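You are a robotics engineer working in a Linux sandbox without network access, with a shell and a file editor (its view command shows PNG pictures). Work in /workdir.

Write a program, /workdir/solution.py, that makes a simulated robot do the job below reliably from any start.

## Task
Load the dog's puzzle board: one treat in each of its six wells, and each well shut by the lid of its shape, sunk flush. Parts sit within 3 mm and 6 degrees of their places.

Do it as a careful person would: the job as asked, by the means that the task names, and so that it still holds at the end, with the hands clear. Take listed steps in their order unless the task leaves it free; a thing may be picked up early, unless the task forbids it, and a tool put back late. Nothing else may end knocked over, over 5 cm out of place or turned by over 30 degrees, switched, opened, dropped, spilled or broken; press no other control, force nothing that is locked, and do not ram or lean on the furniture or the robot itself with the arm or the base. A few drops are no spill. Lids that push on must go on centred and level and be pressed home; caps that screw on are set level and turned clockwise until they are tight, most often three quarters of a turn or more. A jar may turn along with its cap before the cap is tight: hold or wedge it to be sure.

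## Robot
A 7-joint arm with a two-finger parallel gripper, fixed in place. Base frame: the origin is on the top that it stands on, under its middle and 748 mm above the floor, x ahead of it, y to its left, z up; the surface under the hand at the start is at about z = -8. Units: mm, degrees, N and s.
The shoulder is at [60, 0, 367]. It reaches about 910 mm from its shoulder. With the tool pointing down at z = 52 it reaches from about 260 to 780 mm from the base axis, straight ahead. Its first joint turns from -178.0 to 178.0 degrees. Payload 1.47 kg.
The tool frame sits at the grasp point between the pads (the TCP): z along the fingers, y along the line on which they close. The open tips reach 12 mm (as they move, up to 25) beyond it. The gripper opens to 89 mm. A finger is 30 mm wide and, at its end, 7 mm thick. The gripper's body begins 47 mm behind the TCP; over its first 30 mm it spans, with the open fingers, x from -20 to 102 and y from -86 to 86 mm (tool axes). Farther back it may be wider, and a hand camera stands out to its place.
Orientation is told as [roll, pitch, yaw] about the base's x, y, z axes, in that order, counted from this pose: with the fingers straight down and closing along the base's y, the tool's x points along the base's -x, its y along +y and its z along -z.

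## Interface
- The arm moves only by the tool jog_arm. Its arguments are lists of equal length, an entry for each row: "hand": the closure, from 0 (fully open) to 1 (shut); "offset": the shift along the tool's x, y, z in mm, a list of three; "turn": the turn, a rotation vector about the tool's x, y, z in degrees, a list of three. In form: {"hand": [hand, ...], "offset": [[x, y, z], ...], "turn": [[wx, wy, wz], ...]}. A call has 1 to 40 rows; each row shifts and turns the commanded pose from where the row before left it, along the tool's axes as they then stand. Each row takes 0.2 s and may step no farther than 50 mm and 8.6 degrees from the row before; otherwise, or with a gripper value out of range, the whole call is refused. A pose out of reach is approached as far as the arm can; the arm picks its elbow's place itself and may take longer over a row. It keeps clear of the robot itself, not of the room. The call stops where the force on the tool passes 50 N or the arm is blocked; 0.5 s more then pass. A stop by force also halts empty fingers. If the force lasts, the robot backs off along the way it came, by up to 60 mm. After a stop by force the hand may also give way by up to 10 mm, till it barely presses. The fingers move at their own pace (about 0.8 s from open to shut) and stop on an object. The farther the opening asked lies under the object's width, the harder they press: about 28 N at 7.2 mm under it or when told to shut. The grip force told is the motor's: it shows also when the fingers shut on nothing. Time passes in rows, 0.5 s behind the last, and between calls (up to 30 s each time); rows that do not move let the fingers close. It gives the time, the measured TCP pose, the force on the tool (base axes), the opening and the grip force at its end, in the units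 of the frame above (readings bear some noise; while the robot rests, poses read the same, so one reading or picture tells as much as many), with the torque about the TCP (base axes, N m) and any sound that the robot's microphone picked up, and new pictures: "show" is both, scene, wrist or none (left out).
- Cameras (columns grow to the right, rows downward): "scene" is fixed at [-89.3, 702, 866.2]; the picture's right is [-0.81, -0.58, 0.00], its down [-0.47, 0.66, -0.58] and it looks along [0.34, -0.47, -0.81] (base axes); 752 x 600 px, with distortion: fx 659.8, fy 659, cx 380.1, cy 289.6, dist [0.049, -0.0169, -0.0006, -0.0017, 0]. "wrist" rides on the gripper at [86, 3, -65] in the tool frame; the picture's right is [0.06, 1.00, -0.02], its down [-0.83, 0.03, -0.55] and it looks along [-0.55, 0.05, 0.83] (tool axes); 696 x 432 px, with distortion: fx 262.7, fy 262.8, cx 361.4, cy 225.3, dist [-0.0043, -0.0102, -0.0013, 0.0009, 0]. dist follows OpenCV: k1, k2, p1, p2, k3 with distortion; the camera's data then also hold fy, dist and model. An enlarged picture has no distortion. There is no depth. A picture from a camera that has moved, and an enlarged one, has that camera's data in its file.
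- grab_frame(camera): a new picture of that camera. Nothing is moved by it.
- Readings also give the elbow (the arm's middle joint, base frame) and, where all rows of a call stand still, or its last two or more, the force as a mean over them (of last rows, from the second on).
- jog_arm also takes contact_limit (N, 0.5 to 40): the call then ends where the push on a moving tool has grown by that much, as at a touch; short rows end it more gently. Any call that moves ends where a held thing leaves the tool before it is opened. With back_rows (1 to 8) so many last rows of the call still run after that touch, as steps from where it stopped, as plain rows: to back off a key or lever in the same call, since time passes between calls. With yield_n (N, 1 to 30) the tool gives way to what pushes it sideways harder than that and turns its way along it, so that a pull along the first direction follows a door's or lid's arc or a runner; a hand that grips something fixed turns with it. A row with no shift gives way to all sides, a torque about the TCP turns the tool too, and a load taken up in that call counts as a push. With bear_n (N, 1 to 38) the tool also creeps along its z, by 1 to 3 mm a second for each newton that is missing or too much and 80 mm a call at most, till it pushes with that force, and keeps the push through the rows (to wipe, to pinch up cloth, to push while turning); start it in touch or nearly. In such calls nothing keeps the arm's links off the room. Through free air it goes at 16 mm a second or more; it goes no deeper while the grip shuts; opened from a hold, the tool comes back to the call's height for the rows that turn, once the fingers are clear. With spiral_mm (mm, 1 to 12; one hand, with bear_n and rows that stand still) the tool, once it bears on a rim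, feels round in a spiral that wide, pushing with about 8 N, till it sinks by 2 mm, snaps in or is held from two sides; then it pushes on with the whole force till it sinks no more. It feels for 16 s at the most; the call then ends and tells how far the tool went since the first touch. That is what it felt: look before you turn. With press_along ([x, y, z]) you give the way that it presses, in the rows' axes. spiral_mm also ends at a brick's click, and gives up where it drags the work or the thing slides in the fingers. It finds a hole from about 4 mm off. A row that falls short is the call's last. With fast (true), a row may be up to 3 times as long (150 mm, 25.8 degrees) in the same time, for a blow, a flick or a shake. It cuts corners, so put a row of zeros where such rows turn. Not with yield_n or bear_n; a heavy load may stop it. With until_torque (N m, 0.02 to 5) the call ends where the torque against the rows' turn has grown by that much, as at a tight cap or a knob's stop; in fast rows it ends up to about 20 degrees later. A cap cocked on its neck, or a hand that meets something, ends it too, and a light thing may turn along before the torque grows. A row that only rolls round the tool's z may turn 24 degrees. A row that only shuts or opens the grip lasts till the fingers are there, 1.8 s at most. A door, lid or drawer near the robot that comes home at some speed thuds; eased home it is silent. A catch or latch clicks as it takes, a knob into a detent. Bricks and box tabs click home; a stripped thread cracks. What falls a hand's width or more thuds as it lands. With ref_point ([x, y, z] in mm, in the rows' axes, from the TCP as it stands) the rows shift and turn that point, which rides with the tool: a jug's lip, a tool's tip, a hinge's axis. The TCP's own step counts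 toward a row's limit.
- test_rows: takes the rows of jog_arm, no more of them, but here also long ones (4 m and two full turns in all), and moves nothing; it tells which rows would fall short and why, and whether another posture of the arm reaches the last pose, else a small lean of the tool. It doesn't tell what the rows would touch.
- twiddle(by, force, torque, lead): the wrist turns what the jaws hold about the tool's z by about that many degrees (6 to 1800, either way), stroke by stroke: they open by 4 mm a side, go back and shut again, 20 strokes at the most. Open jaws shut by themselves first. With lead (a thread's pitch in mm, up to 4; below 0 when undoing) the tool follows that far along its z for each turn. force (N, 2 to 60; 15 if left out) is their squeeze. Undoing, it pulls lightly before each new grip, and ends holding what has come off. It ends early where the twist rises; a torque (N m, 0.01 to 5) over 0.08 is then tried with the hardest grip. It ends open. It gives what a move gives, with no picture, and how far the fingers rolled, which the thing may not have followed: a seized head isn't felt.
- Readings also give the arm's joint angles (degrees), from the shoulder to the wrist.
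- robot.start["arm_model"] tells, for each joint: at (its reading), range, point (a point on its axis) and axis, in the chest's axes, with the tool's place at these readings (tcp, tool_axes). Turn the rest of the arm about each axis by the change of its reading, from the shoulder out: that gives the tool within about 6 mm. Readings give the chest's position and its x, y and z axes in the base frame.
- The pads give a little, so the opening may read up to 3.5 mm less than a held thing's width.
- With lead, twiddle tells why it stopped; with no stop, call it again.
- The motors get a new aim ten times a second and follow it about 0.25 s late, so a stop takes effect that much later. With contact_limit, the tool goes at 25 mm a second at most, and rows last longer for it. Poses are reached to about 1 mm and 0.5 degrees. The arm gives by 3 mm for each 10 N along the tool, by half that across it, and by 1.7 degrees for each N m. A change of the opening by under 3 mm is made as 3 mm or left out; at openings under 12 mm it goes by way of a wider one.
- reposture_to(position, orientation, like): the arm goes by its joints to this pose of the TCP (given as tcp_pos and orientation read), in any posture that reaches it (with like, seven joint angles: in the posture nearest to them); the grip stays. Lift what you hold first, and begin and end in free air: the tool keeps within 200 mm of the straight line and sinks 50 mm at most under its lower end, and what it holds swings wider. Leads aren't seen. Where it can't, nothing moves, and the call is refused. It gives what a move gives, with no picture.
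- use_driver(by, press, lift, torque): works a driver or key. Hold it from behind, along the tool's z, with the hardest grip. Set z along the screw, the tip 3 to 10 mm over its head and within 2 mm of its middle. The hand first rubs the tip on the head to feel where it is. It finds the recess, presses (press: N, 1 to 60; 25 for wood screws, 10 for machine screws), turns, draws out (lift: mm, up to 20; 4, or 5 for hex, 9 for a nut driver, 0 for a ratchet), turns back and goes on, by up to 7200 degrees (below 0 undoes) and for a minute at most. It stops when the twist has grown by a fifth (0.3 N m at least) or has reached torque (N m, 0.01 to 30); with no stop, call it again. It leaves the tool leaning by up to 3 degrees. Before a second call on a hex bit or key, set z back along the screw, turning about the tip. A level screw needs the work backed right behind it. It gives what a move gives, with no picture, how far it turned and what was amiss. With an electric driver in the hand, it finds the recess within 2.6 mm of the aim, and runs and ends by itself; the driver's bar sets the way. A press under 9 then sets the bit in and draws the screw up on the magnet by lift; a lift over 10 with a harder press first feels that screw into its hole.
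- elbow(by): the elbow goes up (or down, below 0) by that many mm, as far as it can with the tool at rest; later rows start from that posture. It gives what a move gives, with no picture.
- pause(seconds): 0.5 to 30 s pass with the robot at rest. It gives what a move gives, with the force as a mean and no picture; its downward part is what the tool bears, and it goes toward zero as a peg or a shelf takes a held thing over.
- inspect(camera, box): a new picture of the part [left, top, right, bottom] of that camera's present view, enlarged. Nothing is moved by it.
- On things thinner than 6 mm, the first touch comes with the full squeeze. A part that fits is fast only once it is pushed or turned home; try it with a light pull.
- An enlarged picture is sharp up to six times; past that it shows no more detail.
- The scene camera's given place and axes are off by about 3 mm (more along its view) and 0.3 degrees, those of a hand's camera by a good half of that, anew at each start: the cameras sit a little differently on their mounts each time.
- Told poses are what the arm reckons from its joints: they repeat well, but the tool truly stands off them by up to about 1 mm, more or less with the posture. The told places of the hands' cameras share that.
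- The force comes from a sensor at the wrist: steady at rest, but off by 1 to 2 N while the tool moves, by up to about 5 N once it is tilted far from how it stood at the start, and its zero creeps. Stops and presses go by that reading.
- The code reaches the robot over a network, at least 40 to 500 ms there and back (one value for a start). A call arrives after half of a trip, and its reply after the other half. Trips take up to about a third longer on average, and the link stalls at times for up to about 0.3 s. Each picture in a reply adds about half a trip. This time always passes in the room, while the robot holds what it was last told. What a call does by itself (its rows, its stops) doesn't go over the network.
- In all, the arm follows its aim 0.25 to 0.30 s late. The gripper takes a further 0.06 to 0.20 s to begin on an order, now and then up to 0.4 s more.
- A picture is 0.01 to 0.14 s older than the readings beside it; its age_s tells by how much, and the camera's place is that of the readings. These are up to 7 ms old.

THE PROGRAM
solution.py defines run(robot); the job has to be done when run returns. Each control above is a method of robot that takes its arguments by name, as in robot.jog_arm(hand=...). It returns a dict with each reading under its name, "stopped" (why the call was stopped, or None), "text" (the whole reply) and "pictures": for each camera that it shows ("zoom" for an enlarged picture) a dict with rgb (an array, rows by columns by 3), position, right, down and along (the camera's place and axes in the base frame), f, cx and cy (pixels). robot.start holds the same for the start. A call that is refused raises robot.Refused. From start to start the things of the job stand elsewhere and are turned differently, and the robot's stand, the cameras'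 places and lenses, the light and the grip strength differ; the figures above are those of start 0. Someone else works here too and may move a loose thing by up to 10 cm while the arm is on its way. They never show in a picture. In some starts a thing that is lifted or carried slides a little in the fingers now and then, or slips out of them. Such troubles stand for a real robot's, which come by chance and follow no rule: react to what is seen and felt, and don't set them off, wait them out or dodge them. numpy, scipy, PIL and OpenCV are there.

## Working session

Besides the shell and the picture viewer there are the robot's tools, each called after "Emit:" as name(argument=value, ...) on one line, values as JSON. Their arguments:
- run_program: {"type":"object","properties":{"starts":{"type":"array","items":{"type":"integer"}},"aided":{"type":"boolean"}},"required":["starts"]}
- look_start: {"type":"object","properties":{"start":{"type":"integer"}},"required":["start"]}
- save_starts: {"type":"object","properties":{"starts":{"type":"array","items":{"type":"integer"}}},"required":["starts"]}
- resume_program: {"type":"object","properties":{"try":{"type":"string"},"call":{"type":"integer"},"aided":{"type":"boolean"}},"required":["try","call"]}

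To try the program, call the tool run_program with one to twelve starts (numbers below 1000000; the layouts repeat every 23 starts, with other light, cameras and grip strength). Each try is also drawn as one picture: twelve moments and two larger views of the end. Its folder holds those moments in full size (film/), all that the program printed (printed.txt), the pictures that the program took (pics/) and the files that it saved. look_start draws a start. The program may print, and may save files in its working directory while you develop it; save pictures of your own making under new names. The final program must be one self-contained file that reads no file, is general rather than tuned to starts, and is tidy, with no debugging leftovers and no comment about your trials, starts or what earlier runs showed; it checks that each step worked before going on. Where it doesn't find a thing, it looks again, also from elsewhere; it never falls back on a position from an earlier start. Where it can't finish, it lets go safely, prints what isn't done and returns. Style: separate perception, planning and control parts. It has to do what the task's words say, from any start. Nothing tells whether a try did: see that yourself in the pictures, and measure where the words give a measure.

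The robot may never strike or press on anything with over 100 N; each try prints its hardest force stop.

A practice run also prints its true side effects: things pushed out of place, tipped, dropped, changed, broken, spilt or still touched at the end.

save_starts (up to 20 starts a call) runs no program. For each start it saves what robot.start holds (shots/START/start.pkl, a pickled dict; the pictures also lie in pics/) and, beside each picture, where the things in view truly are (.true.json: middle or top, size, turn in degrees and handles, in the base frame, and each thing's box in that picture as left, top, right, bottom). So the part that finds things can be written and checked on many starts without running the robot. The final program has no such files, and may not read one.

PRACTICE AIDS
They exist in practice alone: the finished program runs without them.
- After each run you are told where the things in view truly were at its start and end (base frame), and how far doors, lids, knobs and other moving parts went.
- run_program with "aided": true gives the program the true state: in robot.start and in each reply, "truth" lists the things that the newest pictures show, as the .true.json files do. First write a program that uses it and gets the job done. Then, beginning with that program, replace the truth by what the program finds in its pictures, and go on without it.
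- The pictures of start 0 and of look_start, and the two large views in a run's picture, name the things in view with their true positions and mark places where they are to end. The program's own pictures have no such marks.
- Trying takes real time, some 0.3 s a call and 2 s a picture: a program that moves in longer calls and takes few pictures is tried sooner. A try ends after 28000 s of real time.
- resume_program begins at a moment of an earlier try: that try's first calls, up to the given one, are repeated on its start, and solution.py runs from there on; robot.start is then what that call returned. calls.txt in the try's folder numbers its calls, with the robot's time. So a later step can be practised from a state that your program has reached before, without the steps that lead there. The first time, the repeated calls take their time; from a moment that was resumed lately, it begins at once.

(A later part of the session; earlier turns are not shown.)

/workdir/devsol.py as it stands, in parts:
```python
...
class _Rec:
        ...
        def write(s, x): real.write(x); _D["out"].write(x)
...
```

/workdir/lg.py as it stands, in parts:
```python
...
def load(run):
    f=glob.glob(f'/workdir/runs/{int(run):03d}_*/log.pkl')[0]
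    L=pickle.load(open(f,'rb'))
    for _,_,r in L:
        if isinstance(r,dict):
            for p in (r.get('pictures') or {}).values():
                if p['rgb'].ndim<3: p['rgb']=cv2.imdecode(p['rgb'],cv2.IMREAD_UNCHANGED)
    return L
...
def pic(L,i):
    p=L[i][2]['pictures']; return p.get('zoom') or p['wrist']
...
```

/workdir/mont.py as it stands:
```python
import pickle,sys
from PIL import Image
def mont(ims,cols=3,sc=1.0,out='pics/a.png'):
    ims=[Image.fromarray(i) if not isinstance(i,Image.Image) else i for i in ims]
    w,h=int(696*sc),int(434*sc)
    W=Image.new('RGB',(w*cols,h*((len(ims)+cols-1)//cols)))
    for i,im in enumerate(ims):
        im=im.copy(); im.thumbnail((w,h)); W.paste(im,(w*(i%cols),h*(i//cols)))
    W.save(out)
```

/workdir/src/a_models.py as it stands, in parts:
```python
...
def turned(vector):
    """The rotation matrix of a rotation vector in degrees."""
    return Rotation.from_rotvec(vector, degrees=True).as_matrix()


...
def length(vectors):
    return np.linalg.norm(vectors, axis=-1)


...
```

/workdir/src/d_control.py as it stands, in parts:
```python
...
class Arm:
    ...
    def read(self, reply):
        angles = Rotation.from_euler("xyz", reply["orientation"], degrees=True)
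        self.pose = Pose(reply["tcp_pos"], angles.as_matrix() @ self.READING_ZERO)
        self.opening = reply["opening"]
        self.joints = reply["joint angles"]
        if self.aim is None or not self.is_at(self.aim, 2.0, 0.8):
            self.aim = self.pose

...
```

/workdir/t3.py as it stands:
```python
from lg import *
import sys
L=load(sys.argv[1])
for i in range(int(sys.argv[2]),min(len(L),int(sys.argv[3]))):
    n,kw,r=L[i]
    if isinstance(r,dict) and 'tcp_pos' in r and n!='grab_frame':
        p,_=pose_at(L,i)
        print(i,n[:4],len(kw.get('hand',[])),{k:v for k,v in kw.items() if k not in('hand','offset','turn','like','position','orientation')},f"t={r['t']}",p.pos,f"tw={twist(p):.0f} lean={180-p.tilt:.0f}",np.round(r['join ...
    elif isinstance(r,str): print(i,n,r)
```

```bash
cd /workdir; cut -c1-210 runs/007_start1/notes.txt | head -75; grep -B6 -A3 STOPPED runs/007_start1/notes.txt | cut -c1-200
```

```text
[3 t=6] survey [371.  -85.6  33. ] h=136.00 k=1.0700 score=1.50
[3 t=6] map L[(846,41),(540,16),(634,-84),(611,60),(531,165),(720,-214)] T[]
[5 t=11] survey [372.  -92.8  33. ] h=136.00 k=1.0700 score=1.53
[5 t=11] map L[(849,39),(635,-86),(614,60),(530,163),(545,16),(721,-218)] T[(220,-352)]
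[7 t=17] survey [364.3 -14.5  33. ] h=44.00 k=1.0700 score=0.78
[7 t=17] map L[(844,44),(630,-79),(609,65),(527,165),(546,19),(721,-218)] T[(220,-352)]
[9 t=22] survey [ -1.1 346.6  33. ] h=40.00 k=0.9300 score=0.31
[9 t=22] map L[(844,44),(630,-79),(609,65),(527,165),(546,19),(721,-218)] T[(220,-352)]
[11 t=32] survey [379.6 -97.6  33. ] h=136.00 k=1.0700 score=0.56
[11 t=32] map L[(844,44),(630,-79),(609,65),(527,165),(546,19),(721,-218)] T[(149,-302),(191,-366),(97,-408),(224,-354),(143,-398),(159,-343)]
[13 t=38] spot_board [376.8 -93.5  33. ] h=136.00 k=1.1000 score=1.82
[14 t=38] find_board [373.12 -91.87  33.  ] h=134.94 k=1.0914 agreement=0.99 wells=[('rou', 0), ('ova', 0), ('tri', 0), ('hex', 0), ('squ', 0), ('pen', 0)]
[14 t=38] map L[(635,-87),(541,14),(612,59),(532,161),(844,44),(721,-218)] T[(218,-358),(143,-307),(185,-373),(153,-348),(138,-406),(97,-408)]
[16 t=46] STOPPED why=stopped in row 1: the force on the tool passed its limit at 85 N (the readings are from after the stop); the commanded pose is now the measured one
[25 t=64] calibrate [371.23 -93.28  35.9 ] h=135.08 k=1.0763 TRUE [371.0, -93.0] [-5.0, 35.0] 135.0 1.0677 agreement=0.99 mount=[ 0.44 -0.11  2.09 -0.12  0.34 -0.12] rise=2.90 n=4
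[27 t=69] map L[(635,-87),(541,14),(612,59),(532,161),(844,44),(721,-218)] T[(92,-409),(139,-400),(219,-354),(186,-367),(144,-303),(154,-344)]
[28 t=69] recognise dog treat [ 145.07 -304.71    0.5 ] h=46.6 tilt=0.0 ERR [-1.93  0.29  2.38] 0.6 truetilt 0 misfit=0.79 next=0
[30 t=73] pin dog treat [ 145.24 -304.73   -0.68] h=46.8 tilt=0.1 ERR [-1.77  0.27  1.2 ] 0.8 truetilt 0 agreement=0.89
[36 t=83] held dog treat [ 441.84 -138.94   76.82] h=105.0 tilt=0.3 ERR [-0.18 -0.98  0.7 ] -0.0 truetilt 0 agreement=1.00 change=[-0.   -0.35  0.2   0.    0.01 -0.12]
[37 t=83] sight_well agreement=1.00 change=[-0.92 -1.   -0.65]
[39 t=87] drop err=[-1.01 -1.   -0.12]
[42 t=89] sight_well agreement=1.00 change=[-0.98 -1.25 -0.67]
[42 t=89] pocket well=round ruddy=367 foreign=367 ledge=0
[44 t=95] map L[(635,-87),(541,14),(612,59),(532,161),(844,44),(721,-218)] T[(187,-365),(154,-343),(219,-353),(140,-398),(93,-407)]
[45 t=95] recognise dog treat [  92.44 -407.57   -0.35] h=18.4 tilt=0.0 ERR [-1.56  0.43  1.53] 0.4 truetilt 0 misfit=0.07 next=0
[47 t=102] pin dog treat [  92.56 -407.79    0.39] h=18.6 tilt=0.0 ERR [-1.45  0.21  2.27] 0.6 truetilt 0 agreement=0.96
[53 t=114] held dog treat [300.91  35.32  75.83] h=149.5 tilt=0.4 ERR [-0.04 -0.65  1.71] 0.5 truetilt 1 agreement=1.00 change=[-0.45  0.11 -0.05 -0.02 -0.02 -0.15]
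[54 t=114] sight_well agreement=0.99 change=[ 0.49 -0.48  0.46]
[56 t=118] drop err=[-0.43 -0.34 -0.13]
[59 t=120] sight_well agreement=1.00 change=[ 0.12 -0.37 -0.08]
[59 t=120] pocket well=square ruddy=349 foreign=349 ledge=0
[63 t=136] map L[(635,-87),(541,14),(612,59),(532,161),(844,44),(721,-218)] T[(186,-367),(154,-344),(218,-354),(140,-399)]
[64 t=136] recognise dog treat [ 139.47 -399.76    0.05] h=48.7 tilt=0.0 ERR [-1.53  0.24  1.93] 0.7 truetilt 0 misfit=0.07 next=0
[66 t=142] pin dog treat [ 140.06 -400.2     1.11] h=48.8 tilt=0.0 ERR [-0.94 -0.2   2.99] 0.8 truetilt 0 agreement=0.90
[72 t=153] held dog treat [378.47 -28.74  78.08] h=135.1 tilt=0.5 ERR [ 0.52 -0.68  1.95] 0.1 truetilt 1 agreement=0.84 change=[-0.71 -0.07 -0.13 -0.01 -0.03  0.08]
[72 t=153] held dog treat [378.02 -28.85  77.82] h=135.7 tilt=0.9 ERR [ 0.12 -0.74  1.7 ] 0.7 truetilt 1 agreement=0.81 change=[-1.16 -0.18 -0.39 -0.3   0.26  0.66]
[73 t=153] sight_well agreement=0.97 change=[0.21 0.05 0.3 ]
[75 t=157] drop err=[0.1  0.61 0.44]
[78 t=160] sight_well agreement=1.00 change=[ 0.19 -0.19  0.49]
[78 t=160] pocket well=triangular ruddy=358 foreign=358 ledge=0
[82 t=172] map L[(635,-87),(541,14),(612,59),(532,161),(844,44),(721,-218)] T[(220,-354),(186,-368),(154,-344)]
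[83 t=172] recognise dog treat [ 154.33 -345.28    0.51] h=-17.0 tilt=0.0 ERR [-1.67 -0.28  2.39] 0.0 truetilt 0 misfit=0.05 next=0
[85 t=176] pin dog treat [ 154.53 -345.12   -1.65] h=-16.9 tilt=0.1 ERR [-1.48 -0.12  0.22] 0.1 truetilt 0 agreement=0.89
Setback: the hand finds no way to bring the treat to its well.
[98 t=205] spot_board [370.17 -93.41  35.9 ] h=136.00 k=1.0763 score=1.89
[99 t=205] find_board [370.91 -93.02  35.9 ] h=135.11 k=1.0748 agreement=1.00 wells=
[99 t=205] map L[(628,-87),(534,10),(604,53),(525,154),(844,44),(721,-218)] T[(220,-356),(186,-371),(253,-457)]
[99 t=205] pocket well=round ruddy=375 foreign=375 ledge=0
[99 t=205] pocket well=oval ruddy=0 foreign=0 ledge=0
[99 t=205] pocket well=triangular ruddy=335 foreign=335 ledge=0
[99 t=205] pocket well=hexagonal ruddy=0 foreign=0 ledge=0
[99 t=205] pocket well=square ruddy=354 foreign=354 ledge=0
[99 t=205] pocket well=pentagonal ruddy=0 foreign=0 ledge=0
[101 t=211] map L[(628,-87),(534,10),(604,53),(525,154),(844,44),(721,-218)] T[(252,-458),(186,-366)]
[102 t=211] recognise dog treat [ 251.98 -458.65   -3.07] h=80.9 tilt=0.0 ERR [-0.02  1.35  1.81] -0.1 truetilt 0 misfit=0.05 next=0
[104 t=215] pin dog treat [ 251.87 -458.95   -5.26] h=80.8 tilt=0.1 ERR [-0.13  1.07 -0.38] -0.2 truetilt 0 agreement=1.00
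Setback: the hand finds no way to bring the treat to its well.
[115 t=236] spot_board [369.77 -92.41  35.9 ] h=136.00 k=1.0763 score=1.88
[116 t=236] find_board [371.14 -92.89  35.9 ] h=135.08 k=1.0754 agreement=0.99 wells=
[116 t=236] map L[(627,-88),(535,11),(606,55),(526,155),(844,44),(721,-218)] T[(220,-357),(319,-418),(185,-371)]
[116 t=236] pocket well=round ruddy=364 foreign=364 ledge=0
[116 t=236] pocket well=oval ruddy=0 foreign=0 ledge=0
[116 t=236] pocket well=triangular ruddy=339 foreign=339 ledge=0
[116 t=236] pocket well=hexagonal ruddy=0 foreign=0 ledge=0
[116 t=236] pocket well=square ruddy=383 foreign=383 ledge=0
[116 t=236] pocket well=pentagonal ruddy=0 foreign=0 ledge=0
[118 t=242] map L[(627,-88),(535,11),(606,55),(526,155),(844,44),(721,-218)] T[(319,-420),(218,-353),(185,-367)]
[119 t=242] recognise dog treat [ 319.8  -419.7    -2.84] h=-0.4 tilt=0.0 ERR [-0.2   1.3   2.04] 0.6 truetilt 0 misfit=0.05 next=0
[121 t=246] pin dog treat [ 319.52 -419.99   -5.22] h=-0.4 tilt=0.1 ERR [-0.47  1.03 -0.34] 0.6 truetilt 0 agreement=1.00
Setback: the hand finds no way to bring the treat to its well.
[132 t=266] spot_board [369.77 -92.51  35.9 ] h=136.00 k=1.0763 score=1.88
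[133 t=266] find_board [371.07 -93.08  35.9 ] h=135.04 k=1.0751 agreement=0.98 wells=
[133 t=266] map L[(627,-88),(534,11),(606,55),(526,155),(844,44),(721,-218)] T[(220,-357),(250,-462),(186,-372)]
[133 t=266] pocket well=round ruddy=364 foreign=364 ledge=0
[133 t=266] pocket well=oval ruddy=0 foreign=0 ledge=0
[9 t=22] map L[(844,44),(630,-79),(609,65),(527,165),(546,19),(721,-218)] T[(220,-352)]
[11 t=32] survey [379.6 -97.6  33. ] h=136.00 k=1.0700 score=0.56
[11 t=32] map L[(844,44),(630,-79),(609,65),(527,165),(546,19),(721,-218)] T[(149,-302),(191,-366),(97,-408),(224,-354),(143,-398),(159,-343)]
[13 t=38] spot_board [376.8 -93.5  33. ] h=136.00 k=1.1000 score=1.82
[14 t=38] find_board [373.12 -91.87  33.  ] h=134.94 k=1.0914 agreement=0.99 wells=[('rou', 0), ('ova', 0), ('tri', 0), ('hex', 0), ('squ', 0), ('pen', 0)]
[14 t=38] map L[(635,-87),(541,14),(612,59),(532,161),(844,44),(721,-218)] T[(218,-358),(143,-307),(185,-373),(153,-348),(138,-406),(97,-408)]
[16 t=46] STOPPED why=stopped in row 1: the force on the tool passed its limit at 85 N (the readings are from after the stop); the commanded pose is now the measured one
[25 t=64] calibrate [371.23 -93.28  35.9 ] h=135.08 k=1.0763 TRUE [371.0, -93.0] [-5.0, 35.0] 135.0 1.0677 agreement=0.99 mount=[ 0.44 -0.11  2.09 -0.12  0.34 -0.12] rise=2.90 n=4
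[27 t=69] map L[(635,-87),(541,14),(612,59),(532,161),(844,44),(721,-218)] T[(92,-409),(139,-400),(219,-354),(186,-367),(144,-303),(154,-344)]
[28 t=69] recognise dog treat [ 145.07 -304.71    0.5 ] h=46.6 tilt=0.0 ERR [-1.93  0.29  2.38] 0.6 truetilt 0 misfit=0.79 next=0
```

```bash
cd /workdir; grep -v "sight_well\|drop err" runs/007_start2/notes.txt | cut -c1-210 | head -62; grep -B2 -A2 "did not get" runs/007_start2/notes.txt | cut -c1-250;  echo; grep -v "dog treat\|map\|drop" runs/007_start3/notes.txt | cut -c1-200
```

```text
[3 t=6] survey [412.6  29.7  33. ] h=48.00 k=1.0000 score=1.72
[3 t=6] map L[(583,-117),(797,-193),(702,-30),(516,-166),(734,206),(693,-140)] T[]
[5 t=11] survey [413.6  25.   33. ] h=48.00 k=1.0000 score=1.04
[5 t=11] map L[(702,-37),(516,-174),(733,199),(693,-146),(795,-195)] T[]
[7 t=17] survey [409.3  29.6  33. ] h=48.00 k=1.0700 score=0.84
[7 t=17] map L[(578,-112),(698,-23),(730,211),(688,-133),(516,-174),(795,-195)] T[(318,363),(227,348),(198,276),(183,316),(339,304),(236,291)]
[9 t=23] spot_board [412.6  29.2  33. ] h=48.00 k=1.0200 score=1.86
[10 t=23] find_board [411.22  27.9   33.  ] h=47.42 k=1.0106 agreement=0.99 wells=[('rou', 0), ('ova', 0), ('tri', 0), ('hex', 0), ('squ', 0), ('pen', 0)]
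[10 t=23] map L[(578,-117),(697,-29),(513,-165),(688,-138),(730,211),(795,-195)] T[(199,278),(227,350),(318,363),(340,302),(236,293),(183,317)]
[21 t=49] calibrate [408.87  26.66  33.9 ] h=47.45 k=1.0162 TRUE [409.0, 26.0] [-5.0, 34.0] 47.0 1.0097 agreement=0.99 mount=[-0.23  3.86 -1.63  0.19 -0.   -0.07] rise=0.90 n=4
[23 t=55] map L[(578,-117),(697,-29),(513,-165),(688,-138),(730,211),(795,-195)] T[(226,343),(179,314),(338,299),(317,358),(199,278),(236,293)]
[24 t=55] recognise dog treat [316.48 358.31  -0.29] h=72.6 tilt=0.0 ERR [-0.52  0.31  0.1 ] -0.4 truetilt 0 misfit=0.06 next=0
[26 t=60] pin dog treat [317.14 358.11   0.39] h=72.4 tilt=0.0 ERR [0.13 0.11 0.77] -0.6 truetilt 0 agreement=0.87
[32 t=71] held dog treat [339.63 -77.65  75.98] h=0.4 tilt=0.2 ERR [-0.38  0.32  0.36] 0.4 truetilt 0 agreement=1.00 change=[ 0.3   0.24 -0.31 -0.    0.    0.09]
[38 t=78] pocket well=round ruddy=365 foreign=365 ledge=0
[40 t=84] map L[(578,-117),(697,-29),(513,-165),(688,-138),(730,211),(795,-195)] T[(234,287),(199,273),(224,344),(178,313),(336,299)]
[41 t=84] recognise dog treat [337.33 299.77  -2.77] h=-44.3 tilt=0.0 ERR [ 0.33 -0.23 -2.39] 1.7 truetilt 0 misfit=1.05 next=0
Setback: the spot is no part of the puzzle.
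[44 t=89] map L[(578,-117),(697,-29),(513,-165),(688,-138),(730,211),(795,-195)] T[(197,272),(234,287),(181,312),(226,344),(336,299)]
[45 t=89] recognise dog treat [227.04 343.76  -2.63] h=64.3 tilt=0.0 ERR [ 0.04 -0.24 -2.25] 0.3 truetilt 0 misfit=0.09 next=0
[47 t=94] pin dog treat [227.1  343.65  -0.04] h=64.2 tilt=0.0 ERR [ 0.1  -0.34  0.34] 0.2 truetilt 0 agreement=0.93
[53 t=104] held dog treat [405.7   -6.22  75.2 ] h=0.2 tilt=0.2 ERR [-0.29 -0.19  1.58] 0.2 truetilt 0 agreement=1.00 change=[ 0.37  0.17 -0.56 -0.    0.    0.03]
[59 t=112] pocket well=triangular ruddy=346 foreign=346 ledge=0
[61 t=118] map L[(578,-117),(697,-29),(513,-165),(688,-138),(730,211),(795,-195)] T[(197,273),(235,288),(181,313),(336,299)]
[62 t=118] recognise dog treat [182.09 313.97  -3.08] h=-18.9 tilt=0.0 ERR [ 0.09 -0.03 -2.7 ] -0.9 truetilt 0 misfit=0.15 next=0
[64 t=123] pin dog treat [182.11 313.76   0.43] h=-18.6 tilt=0.0 ERR [ 0.12 -0.23  0.82] -0.6 truetilt 0 agreement=1.00
[70 t=134] held dog treat [471.65  54.59  74.18] h=-74.8 tilt=0.2 ERR [-0.34 -0.38  0.57] 0.2 truetilt 0 agreement=1.00 change=[-0.25  0.19 -0.15  0.   -0.01  0.07]
[76 t=141] pocket well=square ruddy=355 foreign=355 ledge=0
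[78 t=147] map L[(578,-117),(697,-29),(513,-165),(688,-138),(730,211),(795,-195)] T[(338,300),(234,288),(197,273)]
[79 t=147] recognise dog treat [198.35 273.38  -4.27] h=6.1 tilt=0.0 ERR [ 0.35 -0.62 -3.89] 0.1 truetilt 0 misfit=0.13 next=0
[81 t=153] pin dog treat [198.29 273.13   0.08] h=5.8 tilt=0.0 ERR [ 0.3  -0.87  0.47] -0.2 truetilt 0 agreement=1.00
[87 t=163] held dog treat [298.08  27.57  75.62] h=-74.4 tilt=0.3 ERR [-0.94  0.52  1.  ] 0.6 truetilt 0 agreement=1.00 change=[ 0.03  0.63  0.13 -0.02 -0.    0.11]
[93 t=171] pocket well=oval ruddy=398 foreign=398 ledge=0
[97 t=184] map L[(578,-117),(697,-29),(513,-165),(688,-138),(730,211),(795,-195)] T[(338,300),(234,288)]
[98 t=184] recognise dog treat [234.99 288.56  -3.82] h=58.4 tilt=0.0 ERR [-0.01 -0.44 -3.44] -0.6 truetilt 0 misfit=0.18 next=0
[100 t=190] pin dog treat [234.93 288.48  -0.01] h=58.6 tilt=0.0 ERR [-0.07 -0.52  0.37] -0.4 truetilt 0 agreement=1.00
[106 t=199] held dog treat [334.51  48.76  75.92] h=15.0 tilt=0.4 ERR [-0.54 -0.22  0.3 ] -0.0 truetilt 0 agreement=1.00 change=[-0.04 -0.04  0.03 -0.01 -0.   -0.11]
[112 t=206] pocket well=hexagonal ruddy=356 foreign=356 ledge=0
[116 t=220] map L[(578,-117),(697,-29),(513,-165),(688,-138),(730,211),(795,-195)] T[(337,299)]
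[117 t=220] recognise dog treat [337.38 300.13  -1.39] h=45.9 tilt=0.0 ERR [ 0.38  0.13 -1.01] 1.9 truetilt 0 misfit=1.07 next=0
Setback: the spot is no part of the puzzle.
[120 t=224] map L[(578,-117),(697,-29),(513,-165),(688,-138),(730,211),(795,-195)] T[(337,300)]
[121 t=224] recognise dog treat [337.44 299.91  -1.84] h=45.4 tilt=0.0 ERR [ 0.44 -0.09 -1.45] 1.4 truetilt 0 misfit=1.09 next=0
Setback: the spot is no part of the puzzle.
[124 t=230] map L[(581,-117),(797,-194),(702,-30),(515,-166),(731,206),(691,-141)] T[(337,300)]
[126 t=234] map L[(580,-124),(701,-33),(515,-173),(731,201),(693,-145),(798,-192)] T[(337,300)]
[128 t=240] map L[(577,-113),(698,-26),(732,208),(690,-137),(515,-173),(798,-192)] T[(338,302)]
[130 t=244] map L[(577,-113),(698,-26),(732,208),(690,-137),(515,-173),(798,-192)] T[(338,302)]
[132 t=254] map L[(169,-86),(522,-181),(577,-113),(698,-26),(732,208),(690,-137),(798,-192)] T[(338,302)]
Setback: no treat is to be seen.
[135 t=262] spot_board [410.52  25.66  33.9 ] h=48.00 k=1.0162 score=1.84
[136 t=262] find_board [409.05  27.2   33.9 ] h=47.49 k=1.0147 agreement=1.00 wells=
[136 t=262] map L[(578,-118),(696,-29),(511,-166),(688,-139),(732,208),(798,-192)] T[(337,303)]
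[136 t=262] pocket well=round ruddy=341 foreign=341 ledge=0
[136 t=262] pocket well=oval ruddy=344 foreign=344 ledge=0
[136 t=262] pocket well=triangular ruddy=342 foreign=342 ledge=0
[136 t=262] pocket well=hexagonal ruddy=376 foreign=376 ledge=0
[136 t=262] pocket well=square ruddy=354 foreign=354 ledge=0
[136 t=262] pocket well=pentagonal ruddy=0 foreign=0 ledge=0
[138 t=266] map L[(580,-118),(796,-194),(701,-29),(515,-167),(690,-139),(733,205)] T[(337,303)]
[140 t=270] map L[(702,-34),(516,-174),(732,201),(692,-146),(793,-193)] T[(337,303)]
[142 t=276] map L[(577,-112),(697,-26),(731,210),(689,-136),(516,-174),(793,-193)] T[(338,300)]
[282 t=628] map L[(578,-114),(699,-25),(731,208),(688,-135),(514,-173),(796,-196)] T[(337,301)]
[284 t=632] map L[(578,-114),(699,-25),(731,208),(688,-135),(514,-173),(796,-196)] T[(337,301)]
Setback: the arm did not get where it was sent.
[288 t=647] map L[(581,-117),(517,-169),(700,-30),(798,-194),(732,205),(691,-141)] T[(337,301)]
[290 t=651] map L[(581,-125),(700,-34),(513,-172),(730,201),(692,-144),(798,-193),(384,-86)] T[(337,301)]

[2 t=5] survey [364.4 -67.5  33. ] h=72.00 k=0.9300 score=0.86
[4 t=9] survey [-462.3 -396.7   33. ] h=60.00 k=0.9300 score=0.49
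[6 t=15] survey [403.4  23.5  33. ] h=68.00 k=1.0000 score=1.83
[8 t=19] survey [402.1  31.7  33. ] h=68.00 k=1.0000 score=1.10
[10 t=24] spot_board [402.5  27.6  33. ] h=68.00 k=0.9800 score=1.85
[11 t=24] find_board [400.3   26.33  33.  ] h=69.07 k=0.9458 agreement=1.00 wells=[('pen', 180), ('squ', 0), ('hex', 0), ('tri', 180), ('ova', 0), ('rou', 0)]
[22 t=49] calibrate [398.33  25.76  27.5 ] h=69.03 k=0.9673 TRUE [399.0, 25.0] [-9.0, 27.0] -111.0 0.9613 agreement=0.98 mount=[-0.1   3.27 -2.1   0.18  0.06  0.04] rise=-5.50 n=4
[35 t=67] sight_well agreement=0.98 change=[ 0.07 -0.3  -0.55]
[40 t=72] sight_well agreement=0.90 change=[ 0.15 -0.16 -0.4 ]
[40 t=72] pocket well=oval ruddy=379 foreign=379 ledge=0
[52 t=91] sight_well agreement=1.00 change=[-0.19  0.57 -0.21]
[57 t=97] sight_well agreement=1.00 change=[-0.12  0.26 -0.13]
[57 t=97] pocket well=round ruddy=386 foreign=386 ledge=0
[69 t=116] sight_well agreement=1.00 change=[-0.34  0.08  0.15]
[74 t=122] sight_well agreement=1.00 change=[ 0.12 -0.17 -0.03]
[74 t=122] pocket well=hexagonal ruddy=389 foreign=389 ledge=0
[86 t=140] sight_well agreement=0.99 change=[-0.13  0.59  0.21]
[91 t=146] sight_well agreement=1.00 change=[-0.31  0.45  0.28]
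[91 t=146] pocket well=triangular ruddy=393 foreign=393 ledge=0
[105 t=178] sight_well agreement=1.00 change=[-0.5   0.15 -0.27]
[110 t=184] sight_well agreement=1.00 change=[-0.76  0.02 -0.37]
[110 t=184] pocket well=pentagonal ruddy=379 foreign=379 ledge=0
[122 t=201] sight_well agreement=1.00 change=[-1.23  0.46 -0.07]
[127 t=207] sight_well agreement=1.00 change=[-1.04  0.11 -0.09]
[127 t=207] pocket well=square ruddy=410 foreign=410 ledge=0
[129 t=210] spot_board [400.17  26.5   27.5 ] h=68.00 k=0.9673 score=1.81
[130 t=210] find_board [397.81  25.94  27.5 ] h=69.02 k=0.9674 agreement=0.99 wells=
[130 t=210] pocket well=pentagonal ruddy=444 foreign=444 ledge=0
[130 t=210] pocket well=square ruddy=452 foreign=452 ledge=0
[130 t=210] pocket well=hexagonal ruddy=423 foreign=423 ledge=0
[130 t=210] pocket well=triangular ruddy=439 foreign=439 ledge=0
[130 t=210] pocket well=oval ruddy=438 foreign=438 ledge=0
[130 t=210] pocket well=round ruddy=442 foreign=442 ledge=0
[133 t=215] recognise hexagonal [462.01 210.24  -9.43] h=36.6 tilt=0.0 ERR [-0.99  0.24 -0.18] 0.6 truetilt 0 misfit=0.08 next=1.09
[135 t=220] pin hexagonal [462.07 209.94  -9.52] h=36.7 tilt=0.5 ERR [-0.98  0.08 -0.27] 0.7 truetilt 0 agreement=0.92
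[141 t=229] held hexagonal [400.91  13.68  68.36] h=9.2 tilt=0.0 ERR [-1.09  0.66 -1.39] 0.2 truetilt 0 agreement=1.00 change=[-0.44  0.21 -0.82 -0.06 -0.    0.09]
[142 t=229] sight_well agreement=0.97 change=[ 0.26  0.22 -0.03]
[142 t=229] pocket well=hexagonal ruddy=391 foreign=391 ledge=0
[144 t=232] line up err=[ 0.13 -0.85 11.44] turn=[ 0.04 -0.02  0.12]
[145 t=233] line up err=[-0.47  0.65 11.44] turn=[ 0.04 -0.02 -0.38]
[146 t=234] line up err=[ 0.13 -0.55  9.44] turn=[ 0.04 -0.02  0.12]
[147 t=235] lowered err=[ 0.23  0.05 -1.26] force=8.00
[149 t=238] flush proud=0.14
[151 t=239] sits well=hexagonal agreement=1.00 off=[-0.11 -0.87  0.04] turn=[ 0.07 -0.07  0.08]
[154 t=243] recognise pentagonal [276.47 257.8   -9.88] h=38.1 tilt=0.0 ERR [-0.68 -0.01 -0.63] 0.1 truetilt 0 misfit=0.06 next=1.60
[156 t=249] pin pentagonal [276.75 257.12  -9.78] h=38.4 tilt=0.5 ERR [-0.53 -0.62 -0.51] 0.4 truetilt 0 agreement=0.81
[162 t=258] held pentagonal [367.33 -70.3   68.37] h=-39.1 tilt=0.2 ERR [-0.81  0.82 -0.37] 0.9 truetilt 0 agreement=1.00 change=[-0.69  0.38 -0.35  0.06  0.    0.13]
[163 t=258] sight_well agreement=0.95 change=[-0.11  0.32 -0.07]
[163 t=258] pocket well=pentagonal ruddy=351 foreign=351 ledge=0
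[165 t=261] line up err=[ 0.37 -1.15 12.47] turn=[ 0.09  0.2  -0.15]
[166 t=262] line up err=[-0.63  0.55 10.97] turn=[-0.09 -0.28 -0.05]
[167 t=262] line up err=[0.47 0.15 9.67] turn=[ 0.19  0.19 -0.05]
[168 t=264] lowered err=[ 0.27 -0.15 -1.13] force=8.00
[170 t=266] flush proud=0.36
[172 t=267] sits well=pentagonal agreement=1.00 off=[ 0.13  0.97 -0.05] turn=[-0.31  0.3  -0.1 ]
[175 t=272] recognise oval [646.37 164.99  -9.5 ] h=161.3 tilt=0.0 ERR [-0.64  1.   -0.25] 0.3 truetilt 0 misfit=0.07 next=1.71
[177 t=277] pin oval [646.15 164.82  -9.36] h=161.0 tilt=1.5 ERR [-0.7   1.21 -0.12] 0.0 truetilt 0 agreement=0.96
[183 t=287] held oval [459.    58.67  67.69] h=-109.3 tilt=0.3 ERR [-0.95  0.72 -0.06] 0.7 truetilt 3 agreement=0.93 change=[-0.97 -0.14 -0.05 -0.04  0.34  1.81]
[184 t=287] sight_well agreement=0.92 change=[ 0.73 -0.69 -0.07]
[184 t=287] pocket well=oval ruddy=355 foreign=355 ledge=0
[186 t=290] line up err=[ 0.37  0.21 12.1 ] turn=[ 0.13 -0.06  0.08]
[187 t=291] line up err=[-0.43 -0.19 10.9 ] turn=[-0.55  0.12  0.08]
[188 t=292] line up err=[-0.13 -0.09  8.6 ] turn=[ 0.13 -0.06  0.08]
[189 t=293] lowered err=[ 0.37 -0.09  0.  ] force=8.00
[191 t=295] flush proud=0.36
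[193 t=297] sits well=oval agreement=0.98 off=[ 0.59 -0.93 -0.13] turn=[-0.01 -0.04 -0.43]
[196 t=300] recognise triangular [303.32 333.35  -9.95] h=17.0 tilt=0.0 ERR [-0.72  0.29 -0.7 ] -0.0 truetilt 0 misfit=0.04 next=1.95
[198 t=306] pin triangular [303.47 333.    -8.7 ] h=17.1 tilt=1.8 ERR [-1.07  0.05  0.38] 0.1 truetilt 0 agreement=0.89
[204 t=315] held triangular [317.14  25.48  66.16] h=9.4 tilt=0.2 ERR [-0.61 -0.28 -0.58] 0.4 truetilt 0 agreement=1.00 change=[-0.71 -0.71 -0.83 -0.22 -0.06  0.12]
[205 t=315] sight_well agreement=0.97 change=[-0.14  0.23  0.14]
[205 t=315] pocket well=triangular ruddy=378 foreign=378 ledge=0
[207 t=318] line up err=[-0.04 -0.07 12.07] turn=[-0.06 -0.43 -0.39]
[208 t=320] lowered err=[ 0.56  0.23 -0.73] force=8.00
[210 t=322] flush proud=0.16
[212 t=323] sits well=triangular agreement=1.00 off=[-1.01  0.14 -0.26] turn=[-0.06  0.22 -0.4 ]
[215 t=328] recognise round [570.07 391.54  -9.96] h=3.4 tilt=0.0 ERR [-0.93 -0.46 -0.71] 2.4 truetilt 0 misfit=0.06 next=1.52
[217 t=333] pin round [569.81 391.56  -9.52] h=3.9 tilt=0.5 ERR [-1.19 -0.57 -0.27] 2.9 truetilt 0 agreement=0.99
[223 t=342] held round [351.26 110.85  68.04] h=-6.0 tilt=0.3 ERR [-0.8  -0.19 -0.71] 2.0 truetilt 0 agreement=1.00 change=[-0.07 -0.18 -0.84  0.02  0.05 -0.1 ]
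[224 t=342] sight_well agreement=0.95 change=[ 0.3   0.08 -0.58]
[224 t=342] pocket well=round ruddy=373 foreign=373 ledge=0
[226 t=345] line up err=[-0.39  0.49 11.16] turn=[ 0.06 -0.04  0.12]
[227 t=346] line up err=[-0.09 -0.71 11.06] turn=[-0.14  0.42 -0.38]
[228 t=347] line up err=[0.71 0.59 9.76] turn=[ 0.06 -0.04  0.12]
[229 t=348] lowered err=[ 0.71  0.29 -0.24] force=8.00
[231 t=350] flush proud=0.20
[233 t=352] sits well=round agreement=1.00 off=[ 0.95 -0.18  0.33] turn=[0.34 0.1  1.14]
[236 t=356] recognise square [775.39 246.3  -10.66] h=-5.1 tilt=0.0 ERR [-0.61  0.31 -1.41] -0.1 truetilt 0 misfit=0.06 next=0
[238 t=360] pin square [775.11 246.44 -10.34] h=-5.2 tilt=1.8 ERR [-0.41  0.27 -1.09] -0.2 truetilt 0 agreement=1.00
[249 t=377] recognise square [680.39 220.46 -10.36] h=-4.7 tilt=0.0 ERR [-0.62  0.46 -1.11] 0.3 truetilt 0 misfit=0.05 next=0
[251 t=381] pin square [680.23 220.04  -9.8 ] h=-4.8 tilt=0.3 ERR [-0.83 -0.04 -0.55] 0.2 truetilt 0 agreement=0.99
[257 t=392] held square [301.9  -87.94  56.31] h=-17.3 tilt=10.4 ERR [-1.92  0.13 -0.71] 0.7 truetilt 10 agreement=1.00 change=[ -3.77   4.57 -10.68  10.77   0.11   2.97]
[258 t=392] sight_well agreement=0.95 change=[-0.69  0.47  0.  ]
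[258 t=392] pocket well=square ruddy=368 foreign=368 ledge=28
[260 t=395] line up err=[-0.01  0.2  11.74] turn=[-0.33  0.03  0.05]
[261 t=396] lowered err=[-0.41 -0.3  -1.06] force=8.00
[263 t=399] flush proud=4.50
[264 t=400] flush proud=2.68
Setback: the lid stands proud of the board.
[267 t=405] spot_board [397.06  27.14  27.5 ] h=68.00 k=0.9673 score=1.81
[268 t=405] find_board [398.05  26.67  27.5 ] h=68.98 k=0.9691 agreement=1.00 wells=
[268 t=405] sits well=pentagonal agreement=1.00 off=[-0.12  0.56  0.55] turn=[ 0.5  -1.13 -0.22]
[268 t=405] pocket well=square ruddy=973 foreign=973 ledge=1297
[268 t=405] sits well=hexagonal agreement=1.00 off=[ 0.41 -0.62 -0.09] turn=[0.38 0.02 0.29]
[268 t=405] sits well=triangular agreement=0.98 off=[-0.75 -0.39 -0.47] turn=[ 0.38 -0.01 -0.2 ]
[268 t=405] sits well=oval agreement=1.00 off=[-0.07 -0.68 -0.13] turn=[ 3.35  1.19 -1.29]
[268 t=405] sits well=round agreement=1.00 off=[-0.48 -0.47  4.39] turn=[ 0.11 -0.23  0.99]
[268 t=405] pocket well=round ruddy=973 foreign=973 ledge=1279
[271 t=408] recognise square [321.74 -42.58  17.84] h=69.0 tilt=0.0 ERR [-0.25  0.42 -1.91] -0.0 truetilt 0 misfit=0.06 next=2.26
[273 t=414] pin square [322.16 -42.49  21.31] h=69.5 tilt=10.7 ERR [-2.69 -0.49  1.27] 0.5 truetilt 0 agreement=0.61
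[284 t=433] recognise round [388.96 129.19  20.32] h=4.9 tilt=0.0 ERR [-1.03  0.2   0.57] -2.1 truetilt 0 misfit=0.10 next=1.64
[286 t=446] pin round [389.08 129.05  21.19] h=4.7 tilt=5.4 ERR [-2.38 -0.34  1.37] -2.3 truetilt 0 agreement=0.84
[297 t=463] recognise round [443.73 251.28  -9.28] h=-4.7 tilt=0.0 ERR [-0.27  0.28 -0.03] 6.3 truetilt 0 misfit=0.05 next=1.51
[299 t=467] pin round [443.7  251.11  -9.29] h=-4.9 tilt=0.4 ERR [-0.41  0.09 -0.04] 6.1 truetilt 0 agreement=0.96
[305 t=475] held round [350.1  111.04  66.66] h=-20.9 tilt=0.8 ERR [-1.06 -0.81 -0.09] 5.1 truetilt 3 agreement=1.00 change=[-0.7  -1.31 -0.04 -0.35 -0.18  0.03]
[306 t=475] sight_well agreement=0.98 change=[-0.47 -0.48 -0.55]
[306 t=475] pocket well=round ruddy=356 foreign=356 ledge=0
[308 t=478] line up err=[-0.2   0.01 12.15] turn=[-0.13 -0.19 -0.14]
[309 t=480] lowered err=[0.6  0.11 0.75] force=8.00
[311 t=483] flush proud=0.46
[313 t=484] sits well=round agreement=1.00 off=[ 0.54 -0.25  0.13] turn=[-0.    0.39  0.58]
[316 t=489] recognise square [ 372.49 -209.43  -10.28] h=43.7 tilt=0.0 ERR [-0.51  0.56 -1.03] 0.7 truetilt 0 misfit=0.07 next=0
[318 t=494] pin square [ 372.06 -209.58   -9.06] h=43.7 tilt=0.5 ERR [-1.01  0.53  0.19] 0.7 truetilt 0 agreement=1.00
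[324 t=502] held square [282.89 -75.25  67.01] h=69.0 tilt=0.4 ERR [-1.08 -0.13 -0.74] -0.0 truetilt 1 agreement=1.00 change=[-0.32 -0.5  -1.03  0.04  0.15  0.07]
[325 t=502] sight_well agreement=0.90 change=[-0.86 -0.38 -0.52]
[325 t=502] pocket well=square ruddy=390 foreign=390 ledge=16
[327 t=505] line up err=[ 0.32  0.62 12.36] turn=[-0.03 -0.03  0.22]
[328 t=506] line up err=[ 0.22 -0.38  9.96] turn=[-0.03 -0.03  0.22]
[329 t=506] line up err=[ 0.02 -0.38 10.16] turn=[-0.03 -0.03 -0.28]
[330 t=508] lowered err=[ 0.62 -0.18 -0.54] force=8.00
[332 t=510] flush proud=0.26
[334 t=512] sits well=square agreement=1.00 off=[ 0.53  0.07 -0.3 ] turn=[ 0.04  0.09 -0.34]
[336 t=515] spot_board [399.28  27.27  27.5 ] h=68.00 k=0.9673 score=1.80
[337 t=515] find_board [397.85  26.37  27.5 ] h=69.06 k=0.9672 agreement=1.00 wells=
[337 t=515] sits well=pentagonal agreement=1.00 off=[-0.91  0.07  2.64] turn=[ 0.09 -0.43 -0.17]
[337 t=515] sits well=square agreement=1.00 off=[ 0.54 -0.24 -0.37] turn=[-1.49 -1.36  0.06]
[337 t=515] sits well=hexagonal agreement=1.00 off=[ 0.48 -0.71  0.05] turn=[ 0.17  0.15 -0.13]
[337 t=515] sits well=triangular agreement=1.00 off=[-0.86 -0.27 -0.19] turn=[ 0.19  0.01 -0.38]
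[337 t=515] sits well=oval agreement=1.00 off=[-0.01 -0.76 -0.28] turn=[ 1.27  0.73 -0.85]
[337 t=515] sits well=round agreement=1.00 off=[0.78 0.41 0.42] turn=[ 0.9  -2.35  0.65]
Done: each of the six wells holds a treat and is shut by its lid.
cpu 39s
```

```bash
cd /workdir; python3 - <<'E'
s=open('lg.py').read()
s=s.replace("f=glob.glob(f'/workdir/runs/{int(run):03d}_*/log.pkl')[0]","a,_,b=str(run).partition('_'); f=glob.glob(f'/workdir/runs/{int(a):03d}_start{b or \"*\"}/log.pkl')[0]")
open('lg.py','w').write(s)
E
python3 t3.py 7_1 14 19; python3 t3.py 7_2 270 290; cat > t6.py <<'E'
from lg import *
L=load('7_1'); print(L[16][1], L[16][2]['text'])
m=L[0][2]['arm_model']; P=np.array(m['point']); A=np.array(m['axis'])
for j4 in (170,175,177,179,181):
    w=P[3]+turned(A[3]*(j4-m['at'][3]))@(P[4]-P[3]); print(j4,length(w-P[0]))
L=load('7_2'); L3=load('7_3')
mont([pic(L,41)['rgb'],pic(L,40)['rgb'],pic(L,132)['rgb'],pic(L3,257)['rgb'],pic(L3,183)['rgb'],pic(L3,273)['rgb']],3,.9)
E
python3 t6.py; python3 t3.py 7_3 252 266
```

```text
15 jog_ 8 {} t=43.7 [335.4 -56.3  81.1] tw=-18 lean=1 [  0   5 -10 166   6  10  14] [137  -9 654] 0.0 [-0.5, -0.3, -0.2] 
16 jog_ 1 {'contact_limit': 3.0} t=45.8 [334.7 -56.   59.9] tw=-18 lean=1 [ -4  11  -4 165  12   4  10] [168 -10 644] 0.0 [0.0, -0.3, 0.3] STOP
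17 jog_ 1 {} t=46.9 [334.5 -55.5  99.9] tw=-19 lean=0 [  3  -1 -15 167  -1  14  19] [106 -11 661] 0.0 [-0.4, -0.4, -0.3] 
18 jog_ 15 {} t=51.6 [414.  -83.9 165.6] tw=-113 lean=0 [ -2  -2 -11 150  -1  32 114] [100 -12 662] 88.8 [-0.5, -0.3, -0.3] 
271 jog_ 39 {} t=605.7 [ 177.9 -453.5  429.4] tw=0 lean=28 [ -2 -48 -55 128 -55  62  39] [-138  -37  584] 88.5 [0.3, 0.0, -0.3] 
273 jog_ 1 {} t=607.4 [ 178.3 -453.4  429.4] tw=0 lean=28 [ -2 -48 -55 128 -55  62  39] [-139  -36  585] 88.5 [0.2, 0.0, -0.3] 
274 jog_ 25 {} t=613.6 [353.3  13.1 259.2] tw=17 lean=24 [ 35 -65 -48 173 -52  46  13] [-124 -175  523] 88.5 [0.3, -0.3, -0.6] 
277 jog_ 9 {} t=617.8 [529.7  36.1 429.4] tw=0 lean=28 [ 59 -32 -45 130 -35  49  25] [  25 -126  633] 88.5 [-0.3, -0.3, -0.6] 
279 jog_ 12 {} t=621.8 [ 443.3 -274.5  428.7] tw=0 lean=28 [ 31 -40 -53 129 -46  56  33] [ -59 -121  611] 88.5 [-0.2, 0.0, -0.2] 
281 jog_ 21 {} t=627.6 [397.2 329.8 428.5] tw=0 lean=28 [ 84 -27 -35 131 -24  45  18] [ 80 -95 648] 88.5 [0.1, -0.1, -0.4] 
283 jog_ 12 {} t=631.5 [105.5 468.5 430.7] tw=-0 lean=28 [107 -24 -20 132 -14  43  10] [ 98 -63 654] 88.5 [0.1, 0.2, -0.5] 
285 jog_ 39 {} t=641.0 [ 173.4 -453.3  424.8] tw=0 lean=28 [  0 -50 -55 129 -57  64  40] [-146  -40  578] 88.5 [0.0, 0.2, -0.3] 
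286 jog_ 1 {} t=642.2 [ 173.5 -453.3  424.7] tw=0 lean=28 [  0 -50 -55 129 -57  64  40] [-146  -42  578] 88.5 [0.0, 0.2, -0.4] 
287 jog_ 21 {} t=647.3 [528.7  36.4 431.6] tw=-0 lean=28 [ 59 -33 -45 130 -36  50  26] [  25 -128  632] 88.5 [0.2, 0.2, -0.4] 
289 jog_ 12 {} t=651.4 [ 442.4 -273.6  430.9] tw=-0 lean=28 [ 31 -41 -52 129 -47  56  34] [ -60 -120  610] 88.5 [0.1, 0.2, -0.3] 
{'hand': [1.0], 'offset': [[0.0, 0.0, 43.000000000000036]], 'turn': [[0.0, 0.0, 0.0]], 'contact_limit': 3.0} t: 45.8
tcp_pos: [334.7, -56.0, 59.9]
orientation: [0.1, -0.5, 150.0]
ft_force: [0.0, -0.3, 0.3]
torque: [0.05, 0.01, 0.0]
opening: 0.0
finger_force: 22.5
joint angles: [-3.9, 11.3, -4.2, 165.1, 12.5, 4.2, 9.5]
elbow: [168.0, -10.9, 644.0]
joints allow a turn about the tool's z of: [210.0, -240.0]
chest position: [-0.1, -0.0, 366.9]
chest axes: [[1.0, 0.0, 0.0], [0.0, 1.0, 0.0], [0.0, 0.0, 1.0]]
stops so far: 1, the hardest at 85 N
stopped in row 1: the force on the tool passed its limit at 85 N (the readings are from after the stop); the commanded pose is now the measured one
170 190.84146940111123
175 164.8859794383244
177 154.54503416818065
179 144.25672936910894
181 134.04715770413387
252 jog_ 1 {} t=382.3 [679.5 220.3  54.3] tw=6 lean=0 [  8  60  17  74 -20  49   4] [334  54 471] 34.3 [-0.3, -0.3, -0.2] 
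253 jog_ 1 {'contact_limit': 4.0} t=384.3 [680.6 219.1  25.6] tw=6 lean=0 [  8  64  16  72 -20  47   4] [340  56 452] 34.3 [-0.1, -0.3, 0.1] 
254 jog_ 1 {} t=385.6 [680.5 219.1  25.5] tw=6 lean=0 [  8  64  16  72 -20  47   4] [340  56 452] 20.8 [-0.1, -0.3, 0.2] 
255 jog_ 2 {} t=386.8 [680.7 219.3  73.5] tw=6 lean=0 [  8  58  17  74 -18  51   4] [330  52 480] 20.8 [-0.2, -0.2, -0.2] 
256 jog_ 19 {} t=391.5 [305.7 -92.5 102.3] tw=30 lean=0 [-34  -5  15 170   4  14 -33] [ 89  -3 662] 20.0 [-0.1, -0.2, -0.2] 
259 jog_ 3 {} t=393.7 [326.2 -41.1  80. ] tw=15 lean=10 [-46   6  33 164 -58  16  36] [132 -33 654] 20.0 [-0.1, -0.1, -0.3] 
260 jog_ 1 {} t=394.7 [324.8 -39.1  77.6] tw=14 lean=11 [-45   7  32 164 -61  16  40] [134 -35 652] 20.0 [-0.4, -0.4, -0.1] 
261 jog_ 1 {'contact_limit': 8.0} t=396.3 [324.4 -39.6  64.8] tw=15 lean=11 [-44  11  29 162 -71  17  49] [151 -52 645] 20.0 [0.1, 0.0, 0.8] STOP
262 jog_ 1 {} t=398.0 [324.2 -39.3  64.7] tw=14 lean=11 [-44  11  29 162 -72  16  50] [152 -52 645] 26.0 [-0.4, -0.1, 0.2] 
263 jog_ 1 {'contact_limit': 10.0} t=399.0 [324.5 -38.7  56.2] tw=14 lean=11 [-42  14  27 160 -78  17  55] [163 -60 640] 26.0 [-0.3, -0.2, 0.0] 
264 jog_ 1 {'contact_limit': 30.0} t=400.4 [324.4 -39.5  54.6] tw=14 lean=10 [-42  15  26 160 -80  16  56] [165 -63 638] 21.6 [0.3, -2.1, 2.4] STOP
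265 jog_ 2 {} t=401.7 [324.8 -39.2 124.5] tw=14 lean=11 [-34 -12  33 170 -13  20   4] [ 61  34 663] 26.8 [-0.3, -0.2, 0.1] 
```

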